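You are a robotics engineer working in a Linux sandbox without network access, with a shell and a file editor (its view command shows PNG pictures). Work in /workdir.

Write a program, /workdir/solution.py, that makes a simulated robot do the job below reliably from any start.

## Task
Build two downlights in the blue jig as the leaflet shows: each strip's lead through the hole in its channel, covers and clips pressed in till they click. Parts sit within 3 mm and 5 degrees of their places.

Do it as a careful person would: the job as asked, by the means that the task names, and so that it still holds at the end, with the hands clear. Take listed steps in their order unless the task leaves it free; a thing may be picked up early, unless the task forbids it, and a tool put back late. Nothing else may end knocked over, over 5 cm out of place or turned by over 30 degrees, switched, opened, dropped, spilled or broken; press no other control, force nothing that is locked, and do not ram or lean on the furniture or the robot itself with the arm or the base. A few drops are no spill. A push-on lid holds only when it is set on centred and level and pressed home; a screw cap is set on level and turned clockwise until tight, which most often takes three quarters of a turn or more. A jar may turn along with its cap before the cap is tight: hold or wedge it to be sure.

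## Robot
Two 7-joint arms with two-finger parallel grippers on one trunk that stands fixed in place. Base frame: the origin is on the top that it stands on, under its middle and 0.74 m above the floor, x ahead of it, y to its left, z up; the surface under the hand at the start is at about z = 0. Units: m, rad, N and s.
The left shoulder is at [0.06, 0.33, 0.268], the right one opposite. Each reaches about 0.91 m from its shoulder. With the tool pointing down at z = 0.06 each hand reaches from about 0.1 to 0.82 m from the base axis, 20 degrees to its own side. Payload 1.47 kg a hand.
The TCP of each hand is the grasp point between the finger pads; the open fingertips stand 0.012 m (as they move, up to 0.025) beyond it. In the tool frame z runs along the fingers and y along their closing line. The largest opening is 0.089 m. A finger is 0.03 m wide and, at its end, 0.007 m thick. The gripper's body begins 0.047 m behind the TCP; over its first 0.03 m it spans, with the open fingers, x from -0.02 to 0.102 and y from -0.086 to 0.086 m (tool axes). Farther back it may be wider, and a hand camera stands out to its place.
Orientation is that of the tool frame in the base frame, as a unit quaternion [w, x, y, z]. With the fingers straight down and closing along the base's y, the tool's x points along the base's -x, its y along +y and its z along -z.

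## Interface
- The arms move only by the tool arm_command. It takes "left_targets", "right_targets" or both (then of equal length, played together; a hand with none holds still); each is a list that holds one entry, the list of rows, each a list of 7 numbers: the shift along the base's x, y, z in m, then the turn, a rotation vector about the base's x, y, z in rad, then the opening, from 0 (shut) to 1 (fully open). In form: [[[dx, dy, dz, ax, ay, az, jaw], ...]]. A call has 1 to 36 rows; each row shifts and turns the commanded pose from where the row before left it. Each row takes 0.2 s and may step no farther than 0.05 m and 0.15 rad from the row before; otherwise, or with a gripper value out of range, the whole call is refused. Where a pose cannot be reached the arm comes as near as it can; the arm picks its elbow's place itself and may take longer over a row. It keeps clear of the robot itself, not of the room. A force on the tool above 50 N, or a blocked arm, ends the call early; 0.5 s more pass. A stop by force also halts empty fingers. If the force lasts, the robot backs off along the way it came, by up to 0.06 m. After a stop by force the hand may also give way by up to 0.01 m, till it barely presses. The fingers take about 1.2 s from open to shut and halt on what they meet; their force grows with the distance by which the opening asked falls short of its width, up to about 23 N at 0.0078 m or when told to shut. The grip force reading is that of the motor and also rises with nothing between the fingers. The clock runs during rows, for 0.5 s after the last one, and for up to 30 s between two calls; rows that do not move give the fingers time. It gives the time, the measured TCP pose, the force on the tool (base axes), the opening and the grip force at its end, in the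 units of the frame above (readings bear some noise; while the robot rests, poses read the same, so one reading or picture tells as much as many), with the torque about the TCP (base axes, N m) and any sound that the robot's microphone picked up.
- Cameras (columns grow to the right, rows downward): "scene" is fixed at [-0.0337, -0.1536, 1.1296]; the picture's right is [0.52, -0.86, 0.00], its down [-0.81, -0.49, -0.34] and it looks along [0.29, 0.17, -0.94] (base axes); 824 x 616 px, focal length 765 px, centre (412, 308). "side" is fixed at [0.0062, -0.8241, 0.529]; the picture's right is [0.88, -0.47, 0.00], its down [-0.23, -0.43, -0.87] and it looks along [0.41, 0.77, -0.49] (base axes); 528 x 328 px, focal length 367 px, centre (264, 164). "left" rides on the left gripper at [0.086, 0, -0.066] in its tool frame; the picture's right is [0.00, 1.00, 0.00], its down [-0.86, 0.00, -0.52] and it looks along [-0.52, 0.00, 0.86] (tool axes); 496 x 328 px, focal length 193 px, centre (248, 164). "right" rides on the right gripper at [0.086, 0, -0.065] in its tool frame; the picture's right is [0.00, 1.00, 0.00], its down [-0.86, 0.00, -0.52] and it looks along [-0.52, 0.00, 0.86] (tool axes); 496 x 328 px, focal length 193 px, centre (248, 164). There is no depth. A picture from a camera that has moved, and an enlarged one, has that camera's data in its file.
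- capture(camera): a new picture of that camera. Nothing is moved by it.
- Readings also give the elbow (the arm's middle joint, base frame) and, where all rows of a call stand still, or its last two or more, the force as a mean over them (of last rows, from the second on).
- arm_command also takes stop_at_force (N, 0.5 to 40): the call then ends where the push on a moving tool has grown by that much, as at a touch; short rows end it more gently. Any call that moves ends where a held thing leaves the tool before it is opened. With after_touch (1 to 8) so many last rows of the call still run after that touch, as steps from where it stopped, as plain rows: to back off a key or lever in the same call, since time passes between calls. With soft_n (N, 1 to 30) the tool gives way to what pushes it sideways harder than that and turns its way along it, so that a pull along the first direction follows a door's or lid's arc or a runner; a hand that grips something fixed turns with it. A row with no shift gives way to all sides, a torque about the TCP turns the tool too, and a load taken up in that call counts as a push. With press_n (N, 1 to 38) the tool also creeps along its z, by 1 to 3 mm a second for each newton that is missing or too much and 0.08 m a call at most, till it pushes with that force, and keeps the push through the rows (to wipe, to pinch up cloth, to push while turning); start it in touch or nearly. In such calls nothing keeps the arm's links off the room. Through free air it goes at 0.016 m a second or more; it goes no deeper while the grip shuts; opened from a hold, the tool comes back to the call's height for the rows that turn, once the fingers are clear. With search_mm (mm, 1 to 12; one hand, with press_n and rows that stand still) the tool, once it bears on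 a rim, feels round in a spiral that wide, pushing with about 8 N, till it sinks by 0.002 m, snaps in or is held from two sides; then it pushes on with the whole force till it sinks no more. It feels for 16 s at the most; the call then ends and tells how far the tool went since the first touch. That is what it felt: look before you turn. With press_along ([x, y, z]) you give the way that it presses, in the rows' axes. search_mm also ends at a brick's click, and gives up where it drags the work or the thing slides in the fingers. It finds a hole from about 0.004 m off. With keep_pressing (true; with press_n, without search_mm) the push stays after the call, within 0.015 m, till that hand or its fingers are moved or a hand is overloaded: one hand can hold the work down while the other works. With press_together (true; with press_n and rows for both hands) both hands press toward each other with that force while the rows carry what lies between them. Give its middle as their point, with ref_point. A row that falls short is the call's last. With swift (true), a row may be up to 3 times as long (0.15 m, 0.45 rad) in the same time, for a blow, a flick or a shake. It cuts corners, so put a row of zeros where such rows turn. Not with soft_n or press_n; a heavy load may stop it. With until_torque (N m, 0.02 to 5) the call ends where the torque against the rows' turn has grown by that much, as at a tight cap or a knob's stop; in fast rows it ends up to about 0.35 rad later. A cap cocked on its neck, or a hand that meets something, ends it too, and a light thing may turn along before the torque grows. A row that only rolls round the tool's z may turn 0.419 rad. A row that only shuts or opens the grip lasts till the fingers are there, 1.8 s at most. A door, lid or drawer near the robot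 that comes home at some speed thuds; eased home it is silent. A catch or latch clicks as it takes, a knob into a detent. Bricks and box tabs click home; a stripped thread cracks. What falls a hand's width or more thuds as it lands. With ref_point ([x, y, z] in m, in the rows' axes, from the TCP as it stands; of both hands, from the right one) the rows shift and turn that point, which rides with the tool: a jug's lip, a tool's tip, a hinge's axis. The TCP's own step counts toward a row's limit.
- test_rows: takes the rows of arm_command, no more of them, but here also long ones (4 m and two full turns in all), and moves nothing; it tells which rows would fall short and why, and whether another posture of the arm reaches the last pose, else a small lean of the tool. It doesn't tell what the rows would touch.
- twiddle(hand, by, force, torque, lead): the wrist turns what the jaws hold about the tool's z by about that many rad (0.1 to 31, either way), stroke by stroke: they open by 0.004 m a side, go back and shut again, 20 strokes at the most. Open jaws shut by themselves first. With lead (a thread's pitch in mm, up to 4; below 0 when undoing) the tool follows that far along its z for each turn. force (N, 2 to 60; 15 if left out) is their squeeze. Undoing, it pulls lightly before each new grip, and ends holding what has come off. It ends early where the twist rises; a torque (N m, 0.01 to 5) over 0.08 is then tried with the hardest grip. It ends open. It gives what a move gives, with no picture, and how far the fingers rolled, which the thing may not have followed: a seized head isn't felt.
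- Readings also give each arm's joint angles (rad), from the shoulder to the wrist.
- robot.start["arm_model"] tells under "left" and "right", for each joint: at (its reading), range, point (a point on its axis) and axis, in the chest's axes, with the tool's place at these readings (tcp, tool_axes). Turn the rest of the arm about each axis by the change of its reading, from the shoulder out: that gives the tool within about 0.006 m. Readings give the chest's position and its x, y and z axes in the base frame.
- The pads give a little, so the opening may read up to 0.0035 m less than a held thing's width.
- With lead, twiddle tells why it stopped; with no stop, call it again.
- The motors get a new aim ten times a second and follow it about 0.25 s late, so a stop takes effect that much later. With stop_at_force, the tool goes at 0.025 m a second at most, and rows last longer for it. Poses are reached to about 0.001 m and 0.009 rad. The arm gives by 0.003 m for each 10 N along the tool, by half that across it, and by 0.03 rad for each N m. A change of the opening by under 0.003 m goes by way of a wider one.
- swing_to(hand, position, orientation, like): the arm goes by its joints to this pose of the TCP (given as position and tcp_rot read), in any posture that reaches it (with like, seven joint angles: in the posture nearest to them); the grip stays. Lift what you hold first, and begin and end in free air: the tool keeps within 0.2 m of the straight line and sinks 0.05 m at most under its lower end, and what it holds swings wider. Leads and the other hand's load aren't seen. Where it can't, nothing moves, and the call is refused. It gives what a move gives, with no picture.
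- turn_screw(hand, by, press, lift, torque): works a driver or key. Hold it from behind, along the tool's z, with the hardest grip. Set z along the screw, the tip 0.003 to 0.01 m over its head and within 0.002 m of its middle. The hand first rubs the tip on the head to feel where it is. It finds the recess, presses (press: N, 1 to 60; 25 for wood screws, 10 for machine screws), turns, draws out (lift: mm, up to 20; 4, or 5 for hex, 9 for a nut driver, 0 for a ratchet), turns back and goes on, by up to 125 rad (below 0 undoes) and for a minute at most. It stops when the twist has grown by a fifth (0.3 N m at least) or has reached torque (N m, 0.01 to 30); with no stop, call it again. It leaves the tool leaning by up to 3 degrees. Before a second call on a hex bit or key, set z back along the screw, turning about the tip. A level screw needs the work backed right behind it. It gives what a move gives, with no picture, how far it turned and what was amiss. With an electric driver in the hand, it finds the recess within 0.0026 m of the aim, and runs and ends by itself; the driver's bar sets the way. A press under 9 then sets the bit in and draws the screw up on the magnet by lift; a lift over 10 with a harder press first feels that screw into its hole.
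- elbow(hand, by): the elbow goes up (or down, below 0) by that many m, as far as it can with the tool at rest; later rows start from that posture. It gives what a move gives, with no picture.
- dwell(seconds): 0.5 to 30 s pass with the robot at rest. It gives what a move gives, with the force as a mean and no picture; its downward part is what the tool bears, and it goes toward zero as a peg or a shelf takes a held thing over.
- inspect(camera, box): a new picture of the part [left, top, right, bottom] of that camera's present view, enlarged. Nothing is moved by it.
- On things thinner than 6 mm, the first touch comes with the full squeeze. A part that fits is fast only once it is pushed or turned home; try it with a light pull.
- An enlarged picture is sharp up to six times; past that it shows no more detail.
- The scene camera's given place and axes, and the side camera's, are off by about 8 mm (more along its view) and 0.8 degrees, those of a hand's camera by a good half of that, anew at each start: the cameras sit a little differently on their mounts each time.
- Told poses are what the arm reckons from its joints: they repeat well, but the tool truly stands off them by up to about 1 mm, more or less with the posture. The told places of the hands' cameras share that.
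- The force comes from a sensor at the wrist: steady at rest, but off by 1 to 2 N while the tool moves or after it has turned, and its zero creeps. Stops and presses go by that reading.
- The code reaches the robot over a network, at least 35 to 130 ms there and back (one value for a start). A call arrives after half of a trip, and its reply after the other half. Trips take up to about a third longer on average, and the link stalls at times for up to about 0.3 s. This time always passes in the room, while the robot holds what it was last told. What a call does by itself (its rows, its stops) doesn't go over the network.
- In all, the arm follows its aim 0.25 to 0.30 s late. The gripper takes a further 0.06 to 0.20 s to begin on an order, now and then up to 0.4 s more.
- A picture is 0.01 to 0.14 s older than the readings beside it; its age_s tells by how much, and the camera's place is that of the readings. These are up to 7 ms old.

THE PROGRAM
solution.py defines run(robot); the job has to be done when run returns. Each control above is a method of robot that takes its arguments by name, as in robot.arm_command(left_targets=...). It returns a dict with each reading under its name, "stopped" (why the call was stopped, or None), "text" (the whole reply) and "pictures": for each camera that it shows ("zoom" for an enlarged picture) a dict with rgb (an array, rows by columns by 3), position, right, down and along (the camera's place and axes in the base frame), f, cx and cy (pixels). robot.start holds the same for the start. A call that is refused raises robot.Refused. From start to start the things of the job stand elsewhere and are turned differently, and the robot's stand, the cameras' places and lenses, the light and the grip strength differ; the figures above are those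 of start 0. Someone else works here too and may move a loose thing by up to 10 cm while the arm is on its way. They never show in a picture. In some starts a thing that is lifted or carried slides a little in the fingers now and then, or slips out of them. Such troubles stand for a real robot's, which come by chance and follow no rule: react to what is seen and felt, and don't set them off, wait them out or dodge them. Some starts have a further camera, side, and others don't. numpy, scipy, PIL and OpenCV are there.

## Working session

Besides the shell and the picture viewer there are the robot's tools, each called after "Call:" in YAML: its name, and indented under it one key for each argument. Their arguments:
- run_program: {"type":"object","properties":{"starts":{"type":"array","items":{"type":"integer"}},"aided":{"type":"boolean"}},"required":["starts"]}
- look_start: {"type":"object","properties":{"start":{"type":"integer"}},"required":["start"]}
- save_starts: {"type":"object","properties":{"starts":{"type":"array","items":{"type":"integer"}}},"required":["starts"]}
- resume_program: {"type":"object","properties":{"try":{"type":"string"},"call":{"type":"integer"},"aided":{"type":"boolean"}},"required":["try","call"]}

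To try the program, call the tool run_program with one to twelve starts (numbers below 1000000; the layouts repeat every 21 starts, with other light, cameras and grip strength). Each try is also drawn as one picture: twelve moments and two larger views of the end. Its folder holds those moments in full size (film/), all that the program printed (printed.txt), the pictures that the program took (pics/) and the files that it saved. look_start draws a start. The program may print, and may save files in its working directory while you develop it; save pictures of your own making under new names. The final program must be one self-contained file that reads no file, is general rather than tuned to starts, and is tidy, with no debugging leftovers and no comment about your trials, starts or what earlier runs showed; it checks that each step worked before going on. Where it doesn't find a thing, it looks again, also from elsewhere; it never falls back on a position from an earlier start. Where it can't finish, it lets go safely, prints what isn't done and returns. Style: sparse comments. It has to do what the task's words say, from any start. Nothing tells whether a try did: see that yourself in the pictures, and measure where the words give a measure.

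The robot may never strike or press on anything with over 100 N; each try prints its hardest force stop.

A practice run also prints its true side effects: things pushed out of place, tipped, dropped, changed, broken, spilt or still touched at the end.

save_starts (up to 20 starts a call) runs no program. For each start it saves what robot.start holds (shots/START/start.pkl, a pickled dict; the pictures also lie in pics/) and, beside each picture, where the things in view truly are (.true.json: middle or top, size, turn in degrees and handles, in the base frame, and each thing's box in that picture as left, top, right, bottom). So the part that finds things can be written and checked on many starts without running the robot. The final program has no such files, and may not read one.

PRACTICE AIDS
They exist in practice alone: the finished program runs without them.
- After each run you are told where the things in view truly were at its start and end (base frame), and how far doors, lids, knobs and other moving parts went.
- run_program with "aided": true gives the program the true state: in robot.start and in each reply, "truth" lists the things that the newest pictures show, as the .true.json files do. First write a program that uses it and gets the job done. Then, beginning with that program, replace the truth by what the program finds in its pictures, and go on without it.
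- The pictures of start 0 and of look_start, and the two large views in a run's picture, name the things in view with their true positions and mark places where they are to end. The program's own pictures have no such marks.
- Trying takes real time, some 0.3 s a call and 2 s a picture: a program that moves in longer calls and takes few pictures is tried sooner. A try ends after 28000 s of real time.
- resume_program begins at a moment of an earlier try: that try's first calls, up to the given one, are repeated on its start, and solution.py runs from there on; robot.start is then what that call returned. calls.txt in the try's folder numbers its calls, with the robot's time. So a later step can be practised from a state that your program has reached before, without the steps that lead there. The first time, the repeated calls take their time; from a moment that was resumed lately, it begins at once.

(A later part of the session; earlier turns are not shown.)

```bash
cd /workdir && cat src/h_hands.py src/i_job.py
```

```text
# ---------------------------------------------------------------- taking, passing, setting down and pressing

# In mm: how far above its seat a part is still clear, and how far short of it it may stop.
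CLEAR_ABOVE = {HOUSING: 18, STRIP: 46, REFLECTOR: 28, COVER: 12, CLIP: 16}
STOP_SHORT = {HOUSING: 6, STRIP: 3.5, REFLECTOR: 9, COVER: 3, CLIP: 4}
NUDGES = ((0, 0), (-1.5, 0), (1.5, 0), (0, 1.5), (0, -1.5), (-3, 0), (3, 0), (-4.5, 0), (4.5, 0))
SNAPPING = (COVER, CLIP)
UNMOVED = spread(0.1, 0.1)
SLID = spread((10, 0.1, 10), (0.1, 15, 0.1))
COCKED = spread((1, 0.5, 1), (10, 3, 10))
SLIDES = [pose(), pose(EZ * 0.004), *(pose(EX * s * 0.007) for s in SIDES),
          *(turn(EY, s * angle * DEG) for s in SIDES for angle in (12, 25))]
COCKINGS = [turn(EX, roll * DEG) @ turn(EZ, yaw * DEG) for roll in (0, 14, -14) for yaw in (0, 6, -6)]
LEVEL = spread((20, 20, 0.05), (0.05, 0.05, 20))
UPRIGHT = spread(20, (0.05, 0.05, 20))
TOUCH, BUMP = 3.5, 8


def locate_load(holder, picture, slack):
    """Fits a held part, which is taken to lie as it was gripped unless a slid or cocked pose fits clearly better."""
    def fit(change, doubt, reach):
        pads = pose(EZ * (fingertip(holder.width) - 0.005))
        guess = holder.pose @ pads @ change @ inv(pads) @ holder.load.T
        return fit_pose(holder.load.shape, guess, [picture], doubt, reach, slack=slack, axes=holder.pose[:3, :3])

    best = fit(pose(), UNMOVED, 0.001)
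    for changes, doubt, enough in ((SLIDES, SLID, 0.9), (COCKINGS, COCKED, 0.6)):
        if best.belief < enough:
            moved = max((fit(change, doubt, 0.006) for change in changes), key=lambda fit: fit.belief)
            if moved.belief > max(best.belief + 0.12, min(best.belief + 0.35, 0.75)):
                best = moved
    return best


def check_load(arm):
    load = arm.load
    picture = arm.close_up(load.boxes.at(arm.pose).corners())
    fit = locate_load(arm, picture, 0.3 * MM)
    DEBUG("load", Thing(load.shape, arm.pose @ load.T), fit, picture, arm.pose)
    load.T = inv(arm.pose) @ fit.T


def sight(thing, arm, pictures):
    """Measures a thing that an arm is about to grip."""
    if arm.other.load:
        fit = locate_load(arm.other, pictures[-1], 0.7 * MM)
    else:
        others = arm.cell.others(thing).grown(-MM)
        fit = max((fit_pose(look, thing.T, pictures, STANDING, reach / len(pictures), others, 0.25 * MM)
                   for look in {thing.shape, thing.look} for reach in (0.003, 0.007)), key=lambda fit: fit.belief)
    DEBUG("take", thing, fit, pictures[-1])
    plain = thing.look is thing.shape is not CLIP and tilt_of(thing.T) < 10 * DEG
    if fit.belief > (0.72 if plain else 0.52) * thing.belief:
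        thing.T = fit.T
    elif (plain or len(pictures) == 1) and not arm.other.load:
        raise Setback(f"the {thing.shape.name} is not where it was seen")


def take(thing, visit):
    """Grips a thing, after looking at it from the hover and again from close above."""
    arm, grasp, cell = visit.arm, visit.grasp, visit.arm.cell
    tool = inv(thing.T) @ visit.goal
    tips = finger_boxes(grasp.width).at(visit.goal).corners()
    depth = (thing.boxes.corners() @ visit.back).max() - (tips @ visit.back).min()

    def fail(why):
        arm.grip(visit.opening)
        raise Setback(f"the fingers {why} the {thing.shape.name}")

    cell.tried.append((arm, thing.T @ grasp.tool))
    arm.swing(visit.q, visit.hover)
    arm.grip(visit.opening)
    pictures = []
    for distance, step, still, force in ((min(depth + 0.012, 0.04), 0.005, 2, BUMP), (0, 0.003, 0, TOUCH)):
        pictures.append(arm.close_up(thing.boxes.corners()))
        sight(thing, arm, pictures)
        visit.goal = thing.T @ tool
        visit.goal = raised(visit.goal, max(MM - finger_boxes(grasp.width).at(visit.goal).lowest(), 0))
        if (hand_boxes(visit.opening, grasp.width).at(visit.goal).gap(cell.solid(thing)) < -MM
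                or apart(visit.goal, visit.hover)[1] > 15 * DEG):
            cell.to_check = []
            fail("have no room at")
        arm.glide(visit.before(distance), step, still, stop_at_force=force)
        if apart(arm.pose, visit.before(distance))[0] > 0.003:
            fail("did not get to")
    arm.grip(0)
    askew = abs(arm.opening - grasp.width) > 0.0035
    if arm.opening < 0.0007 or (askew and (grasp.firm or arm.opening > visit.opening - 0.002)):
        fail("did not shut on")
    arm.load, arm.grasp = Thing(thing.shape, visit.held.copy()), grasp
    arm.width = round(arm.opening, 3) if askew else grasp.width
    arm.load.T[[0, 2], 3] += (inv(arm.pose) @ thing.T - inv(tool))[[0, 2], 3]


def let_go(arm, opening):
    arm.load = None
    arm.grip(opening)


def pick_up(thing, visit):
    arm, cell = visit.arm, visit.arm.cell
    DEBUG("plan", thing, visit)
    cell.to_check, cell.clicked = [thing.position], False
    arm.other.park()
    take(thing, visit)
    if arm.glide(visit.before(0.02), 0.005, 0, stop_at_force=BUMP + 2):
        arm.glide(visit.goal, 0.003, 0, stop_at_force=TOUCH)
        let_go(arm, visit.opening)
        raise Setback(f"the {thing.shape.name} is caught")
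    cell.things.remove(thing)
    cell.to_check = []
    arm.glide(visit.hover)
    check_load(arm)


def hand_over(giver, thing, targets):
    """Passes the held thing to the other arm, for setting it on one of the targets."""
    visits = Planner(giver.cell, thing).meeting(giver, giver.load.T, giver.width, targets, 0.002)
    if not visits:
        raise Setback(f"no way to pass the {thing.shape.name} to the other hand")
    give, receive = visits
    giver.swing(give.q, give.hover)
    giver.glide(give.goal)
    thing.T = giver.pose @ giver.load.T
    receive.goal = thing.T @ receive.grasp.tool
    take(thing, receive)
    let_go(giver, give.opening)
    giver.glide(give.hover, 0.01, 0)
    giver.park()
    check_load(receive.arm)


def aim_at(visit, shape):
    """Measures the load and what is to take it, and returns how far above the goal the load is still clear."""
    arm, target, base = visit.arm, visit.target, visit.target.base
    check_load(arm)
    if base:
        picture = arm.close_up(base.boxes.corners())
        others = Boxes.join([arm.cell.others(base), arm.load.boxes.at(arm.pose)]).grown(1.5 * MM)
        fit = fit_pose(base.shape, base.T, [picture], UPRIGHT if shape is CLIP else LEVEL, 0.004, others, 0.15 * MM)
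        DEBUG("base", base, fit, picture)
        if fit.support > 0.6:
            base.T = fit.T
    visit.goal = target.release(arm.load, arm.width)
    if apart(visit.goal, visit.hover)[1] > 20 * DEG:
        raise Setback(f"the {shape.name} has turned in the fingers")
    return max(CLEAR_ABOVE[shape] * MM - (visit.goal @ arm.load.T - target.T)[2, 3], 0.005)


def lower(visit, shape):
    """Lowers the load till it is home, and tells whether it is. A clip is home only once it has clicked."""
    arm, cell = visit.arm, visit.arm.cell
    snaps = visit.target.base and shape in SNAPPING
    dropping = (visit.goal @ arm.load.T - visit.target.T)[2, 3] > 0.004
    beyond = 0.005 if snaps else 0 if dropping else 0.001
    arm.glide(visit.before(-beyond), 0.001 if snaps else 0.002, 0, stop_at_force=TOUCH)
    short = (arm.pose - visit.goal)[2, 3] / MM
    DEBUG("touch", (arm.pose - visit.goal)[:3, 3] / MM, cell.clicked)
    if snaps and not cell.clicked and abs(short) < STOP_SHORT[shape]:
        arm.glide(raised(arm.pose, -0.008), 0.001, 0, stop_at_force=BUMP)
    return cell.clicked or not visit.target.base or (short < STOP_SHORT[shape] and not (snaps and shape is CLIP))


def set_down(arm, thing, targets):
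    """Sets the held thing on one of the targets, feeling round for it if need be, and sees where it has come."""
    cell, shape = arm.cell, thing.shape
    planner = Planner(cell, thing)
    visit = planner.put(arm, arm.load.T, arm.width, targets) or planner.suits(arm, arm.grasp, *targets)
    if not visit:
        raise Setback(f"no way to set the {shape.name} down")
    target = visit.target
    cell.tried.append((None, target.T))
    arm.swing(visit.q, visit.hover)
    cell.to_check.append(target.T[:3, 3])
    clear = aim_at(visit, shape)
    for x, y in NUDGES:
        if arm.glide(visit.before(clear), 0.005, stop_at_force=BUMP):
            break
        clear = aim_at(visit, shape)
        visit.goal = pose(cell.jig.T[:3, :3] @ [x, y, 0] * MM) @ visit.goal
        arm.glide(visit.before(clear), 0.005, 0, stop_at_force=BUMP)
        if lower(visit, shape):
            let_go(arm, visit.opening)
            break
    if arm.load:
        raise Setback(f"the {shape.name} did not go home")
    thing.T, thing.look = target.T, shape
    cell.things.append(thing)
    arm.glide(visit.before(0.02), 0.005, 0, stop_at_force=BUMP)
    arm.glide(visit.hover)
    picture, others = arm.close_up(thing.boxes.corners()), cell.others(thing).grown(-0.5 * MM)
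    if target.base:
        fit = fit_pose(SUNK_REFLECTOR if shape is REFLECTOR else shape, thing.T, [picture], LEVEL, 0.003, others, 0.4 * MM)
    else:
        fit = settle(shape, thing.T, [picture], others, 0.006, 0.3 * MM)
    DEBUG("placed", thing, fit, picture, target.T)
    if not cell.clicked:
        if fit.belief < (0.6 if target.base and shape is not REFLECTOR else 0.72) or shape.boxes.at(fit.T).lowest() < -0.004:
            raise Setback(f"the {shape.name} is not seen where it was set down")
        thing.T, thing.belief = fit.T, fit.belief
    cell.to_check.pop()


def lay_down(arm):
    """Empties a hand over the clear bench; it may have caught its load again in an unknown way."""
    known = arm.load is not None
    if not known:
        arm.load, arm.width = Thing(Shape("part", Boxes.of((-60, 60, -25, 25, 10, 65))), pose()), arm.opening
    thing = Thing(arm.load.shape, arm.pose @ arm.load.T)
    planner = Planner(arm.cell, thing)
    visit = ((known and planner.put(arm, arm.load.T, arm.width, planner.parking(rack=False)))
             or planner.put(arm, arm.load.T, arm.width, planner.anywhere(arm.load.T, arm.width)))
    try:
        if visit:
            arm.other.park()
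            arm.swing(visit.q, visit.hover)
    finally:
        above = arm.pose
        arm.load = None
        fall = hand_boxes(arm.opening).at(above).lowest() - 0.003
        arm.glide(visit.goal if visit and known and arm.hover is not None else raised(above, -fall), 0.004, 0,
                  stop_at_force=TOUCH)
        arm.cell.to_check.append(arm.pose[:3, 3])
        arm.grip(arm.opening + 0.014)
        arm.glide(above)


def press(cell, thing):
    """Presses a seated cover or clip with the shut fingertips till it clicks."""
    visit = Planner(cell, thing).press()
    if not visit:
        raise Setback(f"no way to press the {thing.shape.name}")
    arm = visit.arm
    arm.other.park()
    arm.swing(visit.q, visit.hover)
    arm.grip(0)
    for along, force in ((0, 8), (30, 12), (-30, 12), (0, 25)) if thing.shape is COVER else ((0, 6), (0, 12)):
        goal = pose(thing.T[:3, 0] * along * MM) @ visit.goal
        if cell.clicked or arm.glide(raised(goal, 0.008), 0.005, 0, stop_at_force=BUMP):
            break
        arm.glide(raised(goal, -0.025), 0.001, 0, stop_at_force=force)
        DEBUG("pressed", (arm.pose - goal)[:3, 3] / MM, cell.clicked)
        arm.glide(raised(goal, 0.008), still=0)
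    arm.glide(visit.hover)


# ---------------------------------------------------------------- the job

DETOUR = 2.5


def sits_on(thing, seat):
    offset = (inv(seat.T) @ thing.T)[:3, 3]
    angle = min(apart(thing.T @ twin, seat.T)[1] for twin in TWINS)
    return norm(offset[:2]) < 0.0032 and -0.005 < offset[2] < 0.003 and angle < (15 if thing.shape is CLIP else 6) * DEG


class Fitter:
    """Does the steps of the leaflet in their order."""

    def __init__(self, cell):
        self.cell = cell
        self.open_seats, self.pressed = {}, []

    def carry(self, thing, targets, firm=False, limit=math.inf):
        """Brings a thing to one of the targets with one hand; tells whether there was a way."""
        visit = Planner(self.cell, thing).move(targets, firm, limit)
        if visit:
            pick_up(thing, visit)
            set_down(visit.arm, thing, targets)
        return bool(visit)

    def pass_on(self, thing, targets):
        """Brings a thing to one of the targets from hand to hand; tells whether there was a way."""
        planner = Planner(self.cell, thing)
        visit = planner.pick(lambda arm, grasp: planner.meeting(arm, inv(grasp.tool), grasp.width, targets),
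                             limit=3 if thing.shape is CLIP else 9)
        if visit:
            pick_up(thing, visit)
            hand_over(visit.arm, thing, targets)
            set_down(visit.arm.other, thing, targets)
        return bool(visit)

    def set_aside(self, thing, spots=()):
        """Moves a thing to where it rests the right way up with room round it, or else just into the clear."""
        planner = Planner(self.cell, thing)
        visit = planner.pick()
        if visit:
            spots = spots or planner.parking()
            if not (self.carry(thing, spots, limit=visit.cost + DETOUR) or self.pass_on(thing, spots)):
                pick_up(thing, visit)
                lay_down(visit.arm)
        return bool(visit)

    def forward(self, thing, ease):
        """Brings a thing to an open seat, or to where it can be gripped for that; ease is its cheapest pick's cost."""
        seats = self.open_seats[thing.shape]
        if self.carry(thing, seats, True, ease + DETOUR):
            return True
        on_its_side = thing.shape is STRIP and tilt_of(thing.T) > 40 * DEG
        spots = [] if on_its_side else Planner(self.cell, thing).parking(seats)
        return (not spots and self.pass_on(thing, seats)) or self.set_aside(thing, spots)

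    def in_the_way(self, shape):
        """Loose things that lie over the open seats, or that the housings would shut in; the highest first."""
        room = Boxes.join(shape.boxes.at(seat.T) for seat in self.open_seats[shape])
        for thing in sorted(self.cell.loose(), key=lambda thing: -thing.position[2]):
            gap = thing.boxes.gap(room.swept(EZ * 0.05), 0.07)
            if gap < 0.006 or (shape is HOUSING and thing.shape is not HOUSING and gap < 0.06
                               and not Planner(self.cell, thing, room.swept(EZ * 0.02)).pick(limit=3)):
                yield thing

    def secure(self, thing, seat):
        """Counts a thing on its seat as fitted, after pressing it if it has yet to click."""
        cell = self.cell
        if thing.shape in SNAPPING and not cell.clicked:
            cell.to_check = [thing.position]
            self.pressed.append(seat)
            press(cell, thing)
            if not cell.clicked:
                raise Setback(f"the {thing.shape.name} did not click")
            cell.to_check = []
        cell.clicked = False
        cell.fitted.append(thing)
        self.open_seats[thing.shape].remove(seat)

    def advance(self, shape):
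        """Does the next thing toward fitting a part of that shape."""
        cell, seats = self.cell, self.open_seats[shape]
        for thing, seat in itertools.product(cell.loose(shape), seats):
            if sits_on(thing, seat) and (cell.clicked or self.pressed.count(seat) < 2):
                return self.secure(thing, seat)
        candidates = cell.loose(shape)
        for thing in self.in_the_way(shape):
            if thing.shape is shape and Planner(cell, thing).pick():
                candidates = [thing]
                break
            if self.set_aside(thing):
                return None
        ease = {thing: visit.cost for thing in candidates for visit in [Planner(cell, thing).pick()] if visit}
        if any(self.forward(thing, ease[thing]) for thing in sorted(ease, key=ease.get)):
            return None
        near = solids(candidates)
        for thing in sorted(cell.loose(), key=lambda thing: thing.boxes.gap(near, 0.04)):
            if thing not in candidates and thing.boxes.gap(near, 0.04) < 0.03 and self.set_aside(thing):
                return None
        cell.to_check = [thing.position for thing in candidates]
        raise Setback(f"no {shape.name} can be taken")

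    def free_hands(self):
        """Draws both hands back and lays down what they hold."""
        arms = sorted(self.cell.arms, key=lambda arm: arm.load is not None)
        for arm in arms:
            if arm.hover is not None and apart(arm.pose, arm.hover)[0] > 0.005:
                arm.glide(arm.hover, 0.005, stop_at_force=2 * BUMP)
        for arm in arms:
            if arm.jaw == 0:
                arm.call(self.cell.robot.dwell, seconds=1)
                if arm.opening > 0.0007:
                    lay_down(arm)

    def take_stock(self, shape):
        """Looks at the places where something may have changed, and everywhere if a part is missing then."""
        cell, seen = self.cell, []
        while cell.to_check:
            point = cell.to_check.pop()
            if all(norm((point - other)[:2]) > 0.08 for other in seen):
                seen.append(point)
                cell.look_round(point)
        if (cell.missing() or cell.unsure()) and (seen or not cell.loose(shape)):
            cell.look_everywhere()

    def fit_all(self, shape):
        cell = self.cell
        bases = [cell.jig] if shape is HOUSING else [thing for thing in cell.fitted if thing.shape is HOUSING]
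        seats = self.open_seats.setdefault(
            shape, [Target(base, twin @ seat_of(shape)) for base in bases for twin in TWINS])
        for _ in range(30):
            if not seats:
                break
            DEBUG("checkpoint", self)
            try:
                self.free_hands()
                self.take_stock(shape)
                self.advance(shape)
            except (Setback, cell.robot.Refused) as setback:
                print(f"Trying again: {setback}.")
                DEBUG("SETBACK", setback)
        return not seats

    def build(self):
        self.cell.explore()
        DEBUG("explored", self.cell)
        for shape in PARTS:
            if not self.fit_all(shape):
                raise Setback(f"a {shape.name} could not be fitted")

    def leave(self):
        """Lets go of everything and takes the hands clear."""
        for step in 2 * [self.free_hands, *(arm.park for arm in self.cell.arms)]:
            with contextlib.suppress(Setback, self.cell.robot.Refused):
                step()

    def undone(self):
        counts = {shape: count - sum(t.shape is shape for t in self.cell.fitted) for shape, count in PARTS.items()}
        return [f"{count} x {shape.name}" for shape, count in counts.items() if count]


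def run(robot):
    fitter = Fitter(Cell(robot))
    try:
        fitter.build()
    except (Setback, robot.Refused) as trouble:
        print(f"Stopped: {trouble}.")
    finally:
        fitter.leave()
        print(f"Not fitted: {', '.join(fitter.undone())}." if fitter.undone() else "Both downlights are built.")
```

```bash
cd /workdir && cat src/e_arm.py src/f_cell.py
```

```text
# ---------------------------------------------------------------- moving an arm

class Setback(Exception):
    """A step failed; a new look and a new attempt may mend it."""


class Space:
    """The room that one arm has, with its hand and load, among solids and the other arm's links."""

    def __init__(self, chain, hand, solid, balls):
        self.chain, self.hand, self.solid, self.balls = chain, hand, solid, balls
        self.margin = 0.022
        self.apart_from_foot = np.linalg.norm(solid.centre[:, :2] - chain.shoulder[:2], axis=1) > 0.01

    def slack(self, q, travelling=True):
        """By how much a posture is clearer than it must be, in several respects."""
        T, centres, radii = self.chain.body(q)
        hand = self.hand.at(T)
        links, own = self.solid.distances(centres) - radii, hand.distances(centres[:11]) - radii[:11]
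        between = np.linalg.norm(centres[9:, None] - centres[:3], axis=2) - radii[9:, None] - radii[:3]
        across = np.linalg.norm(centres[:, None] - self.balls[0], axis=2) - radii[:, None] - self.balls[1]
        gaps = [links[self.apart_from_foot, 3:].min() - 0.02, links[:, 7:].min() - 0.008, own.min() - 0.005,
                between.min(), across.min() - 0.02, (hand.distances(self.balls[0]) - self.balls[1]).min() - 0.015]
        if travelling:
            gaps += [hand.gap(self.solid, 0.04) - self.margin, hand.lowest() - 0.075]
        return np.array(gaps)

    def follows(self, q, start, end):
        """The posture after a straight move of the tool, or None if the links cannot follow it."""
        for share in np.linspace(0, 1, 2 + int(norm((end - start)[:3, 3]) / 0.05))[1:]:
            before, q = q, self.chain.solve(pose(start[:3, 3] + share * (end - start)[:3, 3], end[:3, :3]), q)
            if q is None or np.abs(q - before).max() > 0.6 or self.slack(q, False).min() < 0:
                return None
        return q

    def posture(self, hover, goal=None):
        """A clear posture at hover from which the tool can go straight to goal."""
        for q in self.chain.postures(hover):
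            for start, end in [(hover, hover)] + ([] if goal is None else [(hover, goal), (goal, hover)]):
                q = None if q is None else self.follows(q, start, end)
            if q is not None:
                return q
        return None

    def swings(self, a, b):
        """Whether the joints can go straight from one posture to another; a tight end must be left steadily."""
        slack_a, slack_b = self.slack(a) - 0.003, self.slack(b) - 0.003
        length = np.abs(b - a) @ [0.45, 0.45, 0.3, 0.35, 0.2, 0.25, 0.1]
        shares = np.linspace(0, 1, 3 + int(length / 0.025))[1:-1]
        for share in np.concatenate([shares[i::4] for i in (2, 0, 1, 3)]):
            need = np.minimum(slack_a + 0.05 * share * length, slack_b + 0.05 * (1 - share) * length)
            if (self.slack(a + share * (b - a)) < np.minimum(need, 0)).any():
                return False
        return True

    def detours(self, a, b, random):
        for height, aside, q in itertools.product((0.05, 0.13), (0 * EX, EX, EY, -EY, -EX), (a, b)):
            yield self.chain.solve(pose(height * EZ + 0.07 * aside) @ self.chain.forward(q)[0], q)
        for i in range(90):
            q = a + random.random() * (b - a)
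            upright = np.array([q[0] + q[2], -0.2, 0, 1.9, 0, 1.4, q[6]])
            q = q + random.random() * (upright - q) + random.normal(0, 0.05 + 0.006 * i, 7)
            yield np.clip(q, self.chain.low, self.chain.high)

    def route(self, a, b, random, direct=True):
        """Postures that lead from a to b by straight swings."""
        if direct and self.swings(a, b):
            return [b]
        trees = [[a]], [[b]]
        for q in self.detours(a, b, random):
            if q is None or self.slack(q).min() < 0:
                continue
            joined = []
            for tree in trees:
                nearest = sorted(tree, key=lambda path: 2 * len(path) + np.abs(path[-1] - q).sum())[:4]
                path = next((path + [q] for path in nearest if self.swings(path[-1], q)), None)
                if path:
                    tree.append(path)
                    joined.append(path)
            if len(joined) == 2:
                return joined[0][1:] + joined[1][-2::-1]
        return None


class Arm:
    """One arm with its gripper and camera; load is the held thing, in the tool's frame."""

    def __init__(self, cell, name):
        start = cell.robot.start
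        self.cell, self.robot, self.name = cell, cell.robot, name
        self.chain = Chain(start, name)
        self.side = np.sign(self.chain.shoulder[1])
        self.correction = pose()
        self.lens = Picture(start["pictures"][name], self.correction, Boxes.of())
        self.mount = inv(self.pose) @ self.lens.told
        self.jaw, self.load, self.grasp, self.width = self.opening, None, None, 0.0
        self.rest, self.hover, self.strain = self.q, None, np.zeros(3)

    @property
    def pose(self):
        return pose(self.cell.state[self.name + "_position"], from_quaternion(self.cell.state[self.name + "_tcp_rot"]))

    @property
    def q(self):
        return np.array(self.cell.state[self.name + "_joint angles"])

    @property
    def opening(self):
        return max(self.cell.state[self.name + "_gripper_width"], 0)

    @property
    def other(self):
        return next(arm for arm in self.cell.arms if arm is not self)

    def hand(self):
        return Boxes.join([hand_boxes(self.opening)] + ([self.load.boxes] if self.load else []))

    def space(self, hand, other_q=None, solid=None):
        T, *balls = self.other.chain.body(self.other.rest if other_q is None else other_q)
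        return Space(self.chain, hand, Boxes.join([solid or self.cell.solid(), self.other.hand().at(T)]), balls)

    def call(self, control, **arguments):
        """Makes a call, listens for clicks and notices a lost load; returns why the call was stopped, if it was."""
        cell, start = self.cell, self.pose
        cell.state = control(**arguments)
        stopped = cell.state["stopped"] or ""
        cell.clicked |= any(sound in str(cell.state.get("heard")) for sound in ("snap", "click"))
        if self.load and ("held thing" in stopped or self.opening < max(self.width - 0.005, 0.4 * self.width)):
            back = (start - self.pose)[:3, 3]
            cell.to_check.append(self.pose[:3, 3] + back * 0.07 / max(norm(back), 0.07))
            lost, self.load = self.load, None
            raise Setback(f"the {lost.shape.name} slipped out of its grip")
        return stopped

    def rows(self, rows, **options):
        rows = [[*map(float, row), min(self.jaw / FULL_OPENING, 1.0)] for row in rows]
        return self.call(self.robot.arm_command, **{self.name + "_targets": [rows]}, **options)

    def grip(self, opening):
        if opening != self.jaw:
            self.jaw = float(opening)
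            self.rows(np.zeros((1, 6)))

    def glide(self, goal, step=0.02, still=2, **options):
        """A straight move; the rows at its end let the arm come to rest."""
        start, self.strain = pose(self.strain) @ self.pose, np.zeros(3)
        way = np.concatenate([goal[:3, 3] - start[:3, 3], rotvec(goal[:3, :3] @ start[:3, :3].T)])
        count = min(1 + int(max(norm(way[:3]) / step, norm(way[3:]) / 0.1)), 36 - still)
        stopped = self.rows([way / count] * count + [np.zeros(6)] * still, **options)
        if not stopped and apart(goal, self.pose)[0] > 0.002:
            self.strain = (goal - self.pose)[:3, 3]
        return stopped

    def stride(self, q, goal=None, halvings=3):
        """A straight swing of the joints, in shorter parts if it is refused as a whole."""
        T = self.chain.forward(q)[0] if goal is None else goal
        try:
            stopped = self.call(self.robot.swing_to, hand=self.name, position=T[:3, 3].tolist(),
                                orientation=to_quaternion(T[:3, :3]), like=q.tolist())
        except self.robot.Refused:
            if not halvings:
                raise
            self.stride((self.q + q) / 2, None, halvings - 1)
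            self.stride(q, goal, halvings - 1)
        else:
            if stopped:
                raise Setback(stopped)

    def swing(self, q, goal=None):
        """Goes to a posture along a clear route; goal is the exact pose that the posture stands for."""
        self.hover, self.strain = None, np.zeros(3)
        space = self.space(self.hand(), self.other.q)
        for direct, space.margin in ((True, 0.022), (False, 0.015), (False, 0.008)):
            route = space.route(self.q, q, self.cell.random, direct)
            if route is None:
                continue
            try:
                for posture in [stage for a, b in zip([self.q] + route, route) for stage in self.chain.stages(a, b)]:
                    self.stride(posture, goal if posture is q else None)
                self.call(self.robot.dwell, seconds=0.5)
                self.hover = self.pose
                return
            except self.robot.Refused:
                continue
        raise Setback(f"the {self.name} arm found no way")

    def park(self):
        if np.abs(self.q - self.rest).max() > 0.15:
            self.swing(self.rest)

    def shot(self, box):
        return self.robot.inspect(camera=self.name, box=[float(v) for v in box])["pictures"]["zoom"]

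    def picture(self, shot):
        """The camera's place is reckoned from the tool's, so that the two always agree."""
        shot = dict(shot, position=apply(self.pose, self.mount[:3, 3]))
        return Picture(shot, self.correction, Boxes.join(hand_boxes(a.opening).at(a.pose) for a in self.cell.arms))

    def close_up(self, points, border=0.008):
        """A picture enlarged round some points."""
        self.lens.told = self.pose @ self.mount
        size = self.lens.size
        uv = np.clip(self.lens.project((points[:, None] + block(*[-border, border] * 3)).reshape(-1, 3)), 0, size)
        half = size / 2 * np.clip((np.ptp(uv, axis=0) / size).max(), 1 / 5, 1)
        middle = np.clip((uv.min(0) + uv.max(0)) / 2, half, size - half)
        return self.picture(self.shot([*(middle - half), *(middle + half)]))

    def panorama(self):
        """The whole view at twice the resolution, joined from its four quarters, with close-ups of red patches."""
        w, h = self.lens.size / 2
        tiles = [[self.shot([u, v, u + w, v + h]) for u in (0, w)] for v in (0, h)]
        rgb = np.vstack([np.hstack([tile["rgb"] for tile in row]) for row in tiles])
        picture = self.picture(dict(tiles[0][0], rgb=rgb))
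        for place, _ in red_patches(picture):
            if (len(picture.details) < 4 and self.cell.inside(place) and norm(place - picture.eye) < 0.48
                    and not any(detail.frames(detail.project(place), 70) for detail in picture.details)):
                picture.details.append(self.close_up(place[None]))
        return picture


# ---------------------------------------------------------------- the work cell and what is known of it

def aimed(eye, target, heading):
    """A camera at eye that looks at target, with the top of its picture toward heading."""
    level = rot(EZ * heading) @ np.array([-EY, -EX, -EZ]).T
    return pose(eye, aligning(-EZ, unit(target - eye)) @ level)


class Cell:
    """The robot, the bench and the things on it. Walls stand at the bench's left and far edges."""

    def __init__(self, robot):
        self.robot, self.state = robot, robot.start
        self.random = np.random.default_rng(0)
        self.arms = [Arm(self, name) for name in HANDS]
        feet = [ARM_FOOT.at(pose(arm.chain.shoulder * [1, 1, 0])) for arm in self.arms]
        self.stand = Thing(Shape("stand", Boxes.join([STAND, *feet])), pose())
        links = np.vstack([arm.chain.body(arm.q)[1][:, :2] for arm in self.arms])
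        self.low, self.high = links.min(0) - 0.06, links.max(0) + 0.06
        self.things, self.fitted, self.unseen, self.jig = [self.stand], [], [], None
        self.tried, self.to_check, self.clicked = [], [], False

    def solid(self, *without):
        x, y = self.high / MM + 10
        room = Boxes.of((-2000, 2000, -2000, 2000, -500, 0), (x, x + 500, -2000, 2000, 0, 2000),
                        (-2000, 2000, y, y + 500, 0, 2000), *self.unseen)
        return Boxes.join([room.at(pose(EZ * -1e-4)), self.others(*without)])

    def others(self, *without):
        return solids(thing for thing in self.things if thing not in without)

    def loose(self, shape=None):
        return [t for t in self.things if t.shape in PARTS and t not in self.fitted and shape in (None, t.shape)]

    def missing(self):
        return [shape for shape in PARTS if lacks(self.things, shape)]

    def unsure(self):
        return [thing for thing in self.loose() if thing.look is not thing.shape and thing.belief < 0.8]

    def shunned(self, arm, T):
        """An added cost for a grasp or a target like one that has been tried before."""
        return sum(1.5 + (arm is by) for by, before in self.tried
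                   if norm((T - before)[:3, 3]) < 0.012 and apart(T, before)[1] < 10 * DEG)

    def inside(self, point):
        return (point[:2] > self.low).all() and (point[:2] < self.high).all()

    def widen(self, picture, doubt):
        for corner in mat_corners(picture):
            self.low, self.high = np.minimum(self.low, corner + doubt), np.maximum(self.high, corner - doubt)

    def choose_rests(self):
        for arm in self.arms:
            space = arm.space(hand_boxes(FULL_OPENING))
            postures = [np.array([arm.side * bearing * DEG * arm.chain.axes[0, 2], -0.6, 0, 2.2, 0, 1.54, 0])
                        for bearing in (45, 35, 25, 15, 5)]
            arm.rest = max(postures, key=lambda q: min(*space.slack(q), 0.004))

    def go_to_view(self, arms, cameras):
        """Brings one of the arms' cameras to the first of some poses that it can take, and returns that arm."""
        hand = hand_boxes(FULL_OPENING)
        spaces = {arm: arm.space(hand) for arm in arms}
        failures = 0
        for camera, arm in itertools.product(cameras, arms):
            T = camera @ inv(arm.mount)
            q = spaces[arm].posture(T) if hand.at(T).gap(spaces[arm].solid, 0.03) > 0.025 else None
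            if q is None or q[3] > 2.85:
                continue
            try:
                arm.other.park()
                arm.swing(q, T)
                arm.grip(FULL_OPENING)
                return arm
            except Setback:
                failures += 1
                if failures == 2:
                    break
        return None

    def overview(self, x, y, height=0.38, aside=(0, 0)):
        """A wide picture of a place from above, or from as near to that as an arm can come; in a list."""
        target = np.array([x, y, 0])
        arms = sorted(self.arms, key=lambda arm: abs(norm(target - arm.chain.shoulder * [1, 1, 0]) - 0.3))
        bearing = math.atan2(y - arms[0].chain.shoulder[1], x - arms[0].chain.shoulder[0])
        shifts = [np.zeros(3)] + [rot(EZ * (bearing + a * DEG)) @ EX * far
                                  for far in (0.06, 0.12, 0.2) for a in (0, 50, -50, 100, -100, 180)]
        cameras = [aimed(target + [*aside, height] + shift, target, heading)
                   for shift in shifts for heading in (bearing / 2, bearing + 1.2, bearing - 1.2)]
        arm = self.go_to_view(arms, cameras)
        return [arm.panorama()] if arm else []

    def tour(self, aside=(0, 0)):
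        """Pictures of the whole bench."""
        pictures = []
        for far, left in ((0, 2), (0, 3), (0, 4), (1, 4), (1, 3), (1, 2), (1, 1), (1, 0), (0, 0), (0, 1)):
            y = np.linspace(self.low[1] + 0.17, self.high[1] - 0.17, 5)[left]
            for picture in self.overview(self.high[0] - 0.26 if far else 0.2, y, aside=aside):
                self.widen(picture, 0.012)
                self.choose_rests()
                pictures.append(picture)
        return pictures

    def calibrate(self, arm):
        """Finds how a hand's camera sits on its mount, by looking at the jig from several sides."""
        pictures, fits = [], []
        for bearing, lean, distance, aside, ahead in (
                (60, 31, 0.24, 0, 0), (0, 10, 0.26, 0.13, 0), (0, 10, 0.26, -0.13, 0), (-60, 31, 0.36, 0, 0.08),
                (-125, 31, 0.22, 0, 0.03), (-150, 20, 0.33, 0, 0.04), (-90, 25, 0.27, 0, 0.03), (25, 25, 0.3, 0, 0.03),
                (-40, 20, 0.25, 0, 0.02)):
            frame = flat(*self.jig.position, bearing * DEG * arm.side)
            target = apply(frame, [ahead, aside * arm.side, 0.03])
            away = frame[:3, :3] @ rot(EY * lean * DEG) @ EZ
            cameras = [aimed(target + away * (distance + more), target, yaw_of(frame)) for more in (0, 0.04)]
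            if len(pictures) < 6 and self.go_to_view([arm], cameras):
                pictures.append(arm.close_up(apply(self.jig.T, ring(-70, 70, -115, 115, 36) * MM)))
        for reach, shifts in ((0.012, (0, -0.016, 0.016)), (0.006, (0,)), (0.002, (0,))):
            guesses = [pose(shift) @ self.jig.T for shift in itertools.product(shifts, repeat=3)]
            fits = [(picture, fit) for picture in pictures for fit in itertools.islice(filter(
                lambda fit: fit.support > 0.7, (fit_pose(JIG, T, [picture], reach=reach) for T in guesses)), 1)]
            if fits:
                arm.correction[:], self.jig.T = solve_mount(*zip(*fits))
        if len(fits) < 3:
            raise Setback(f"the {arm.name} camera could not be calibrated on the jig")

    def explore(self):
        """Learns the bench, the jig, the cameras' mounts and all things. Till then the hands keep high."""
        for shot in self.robot.start["pictures"].values():
            if shot["along"][2] < -0.7:
                self.widen(Picture(shot, pose(), Boxes.of()), 0.03)
        far, low_things = self.high[0] / MM, (-200, 2000, -2000, 2000, 0, 80)
        self.unseen = [low_things, (far - 130, 2000, -2000, 2000, 0, 260), (far - 200, 2000, -2000, 2000, 0, 170)]
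        self.choose_rests()
        pictures = self.tour()
        jig, match = max((spot_jig(picture) for picture in pictures), key=lambda spot: spot[1], default=(None, 0))
        if match < 0.4:
            raise Setback("the jig was not found")
        self.jig = Thing(JIG, jig)
        self.things = [self.stand, self.jig] + find_furniture(pictures, self.low, self.high)
        if any(thing.shape is LEAFLET for thing in self.things):
            self.unseen = [low_things]
        for arm in self.arms[::-1]:
            self.calibrate(arm)
        self.low = self.high = self.jig.position[:2]
        for picture in pictures:
            self.widen(picture, 0.012)
        self.things = [self.stand, self.jig] + find_furniture(pictures, self.low, self.high)
        self.unseen.remove(low_things)
        self.update(pictures, [])
        self.look_closer()

    def update(self, pictures, suspects):
        """Forgets the suspect things whose places the pictures show, and finds whatever is then lacking."""
        stale = [thing for thing in suspects if sum(
            picture.shows(thing.boxes.corners(), self.others(thing).grown(-0.003)).mean() for picture in pictures) > 1.2]
        racks = {thing.shape: thing for thing in find_furniture(pictures, self.low, self.high, self.things)
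                 if thing.shape in (RACK, HOLDER) and thing.belief > 0.5}
        self.things = [t for t in self.things if t not in stale and t.shape not in racks] + list(racks.values())
        DEBUG("update", self, pictures, stale)
        housings = [thing for thing in self.fitted if thing.shape is HOUSING]
        self.things += find_sunk(pictures, self.things, housings)
        plain, doubtful = find_parts(pictures, self.things, self.inside, stale)
        self.things += plain
        hints = stale + doubtful + [Thing(STRIP, housing.T @ twin @ seat_of(STRIP) @ turn(EX, roll))
                                    for housing in housings for twin in TWINS for roll in (0, math.pi)]
        while strays := find_strays(pictures, self.things, self.inside, hints):
            self.things += strays
        self.things += find_clips(pictures, self.things, self.inside)

    def look_round(self, point, count=3, aside=0.09, height=0.3):
        """Finds the loose parts near a point anew."""
        bearings = (self.random.random() + np.arange(count)) * 2 * math.pi / count
        pictures = [picture for a in bearings
                    for picture in self.overview(*point[:2], height, (aside * math.cos(a), aside * math.sin(a)))]
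        self.update(pictures, [thing for thing in self.loose() if norm((thing.position - point)[:2]) < 0.2])

    def look_closer(self):
        for thing in self.unsure():
            self.look_round(thing.position)

    def look_everywhere(self):
        """Tours the bench, looks closer at unsure finds, and under the housings' rims if a part is still missing."""
        self.update(self.tour(self.random.uniform(-0.06, 0.06, 2)), self.loose())
        self.look_closer()
        if self.missing():
            self.look_round(self.jig.position, 8, 0.18, 0.26)
```

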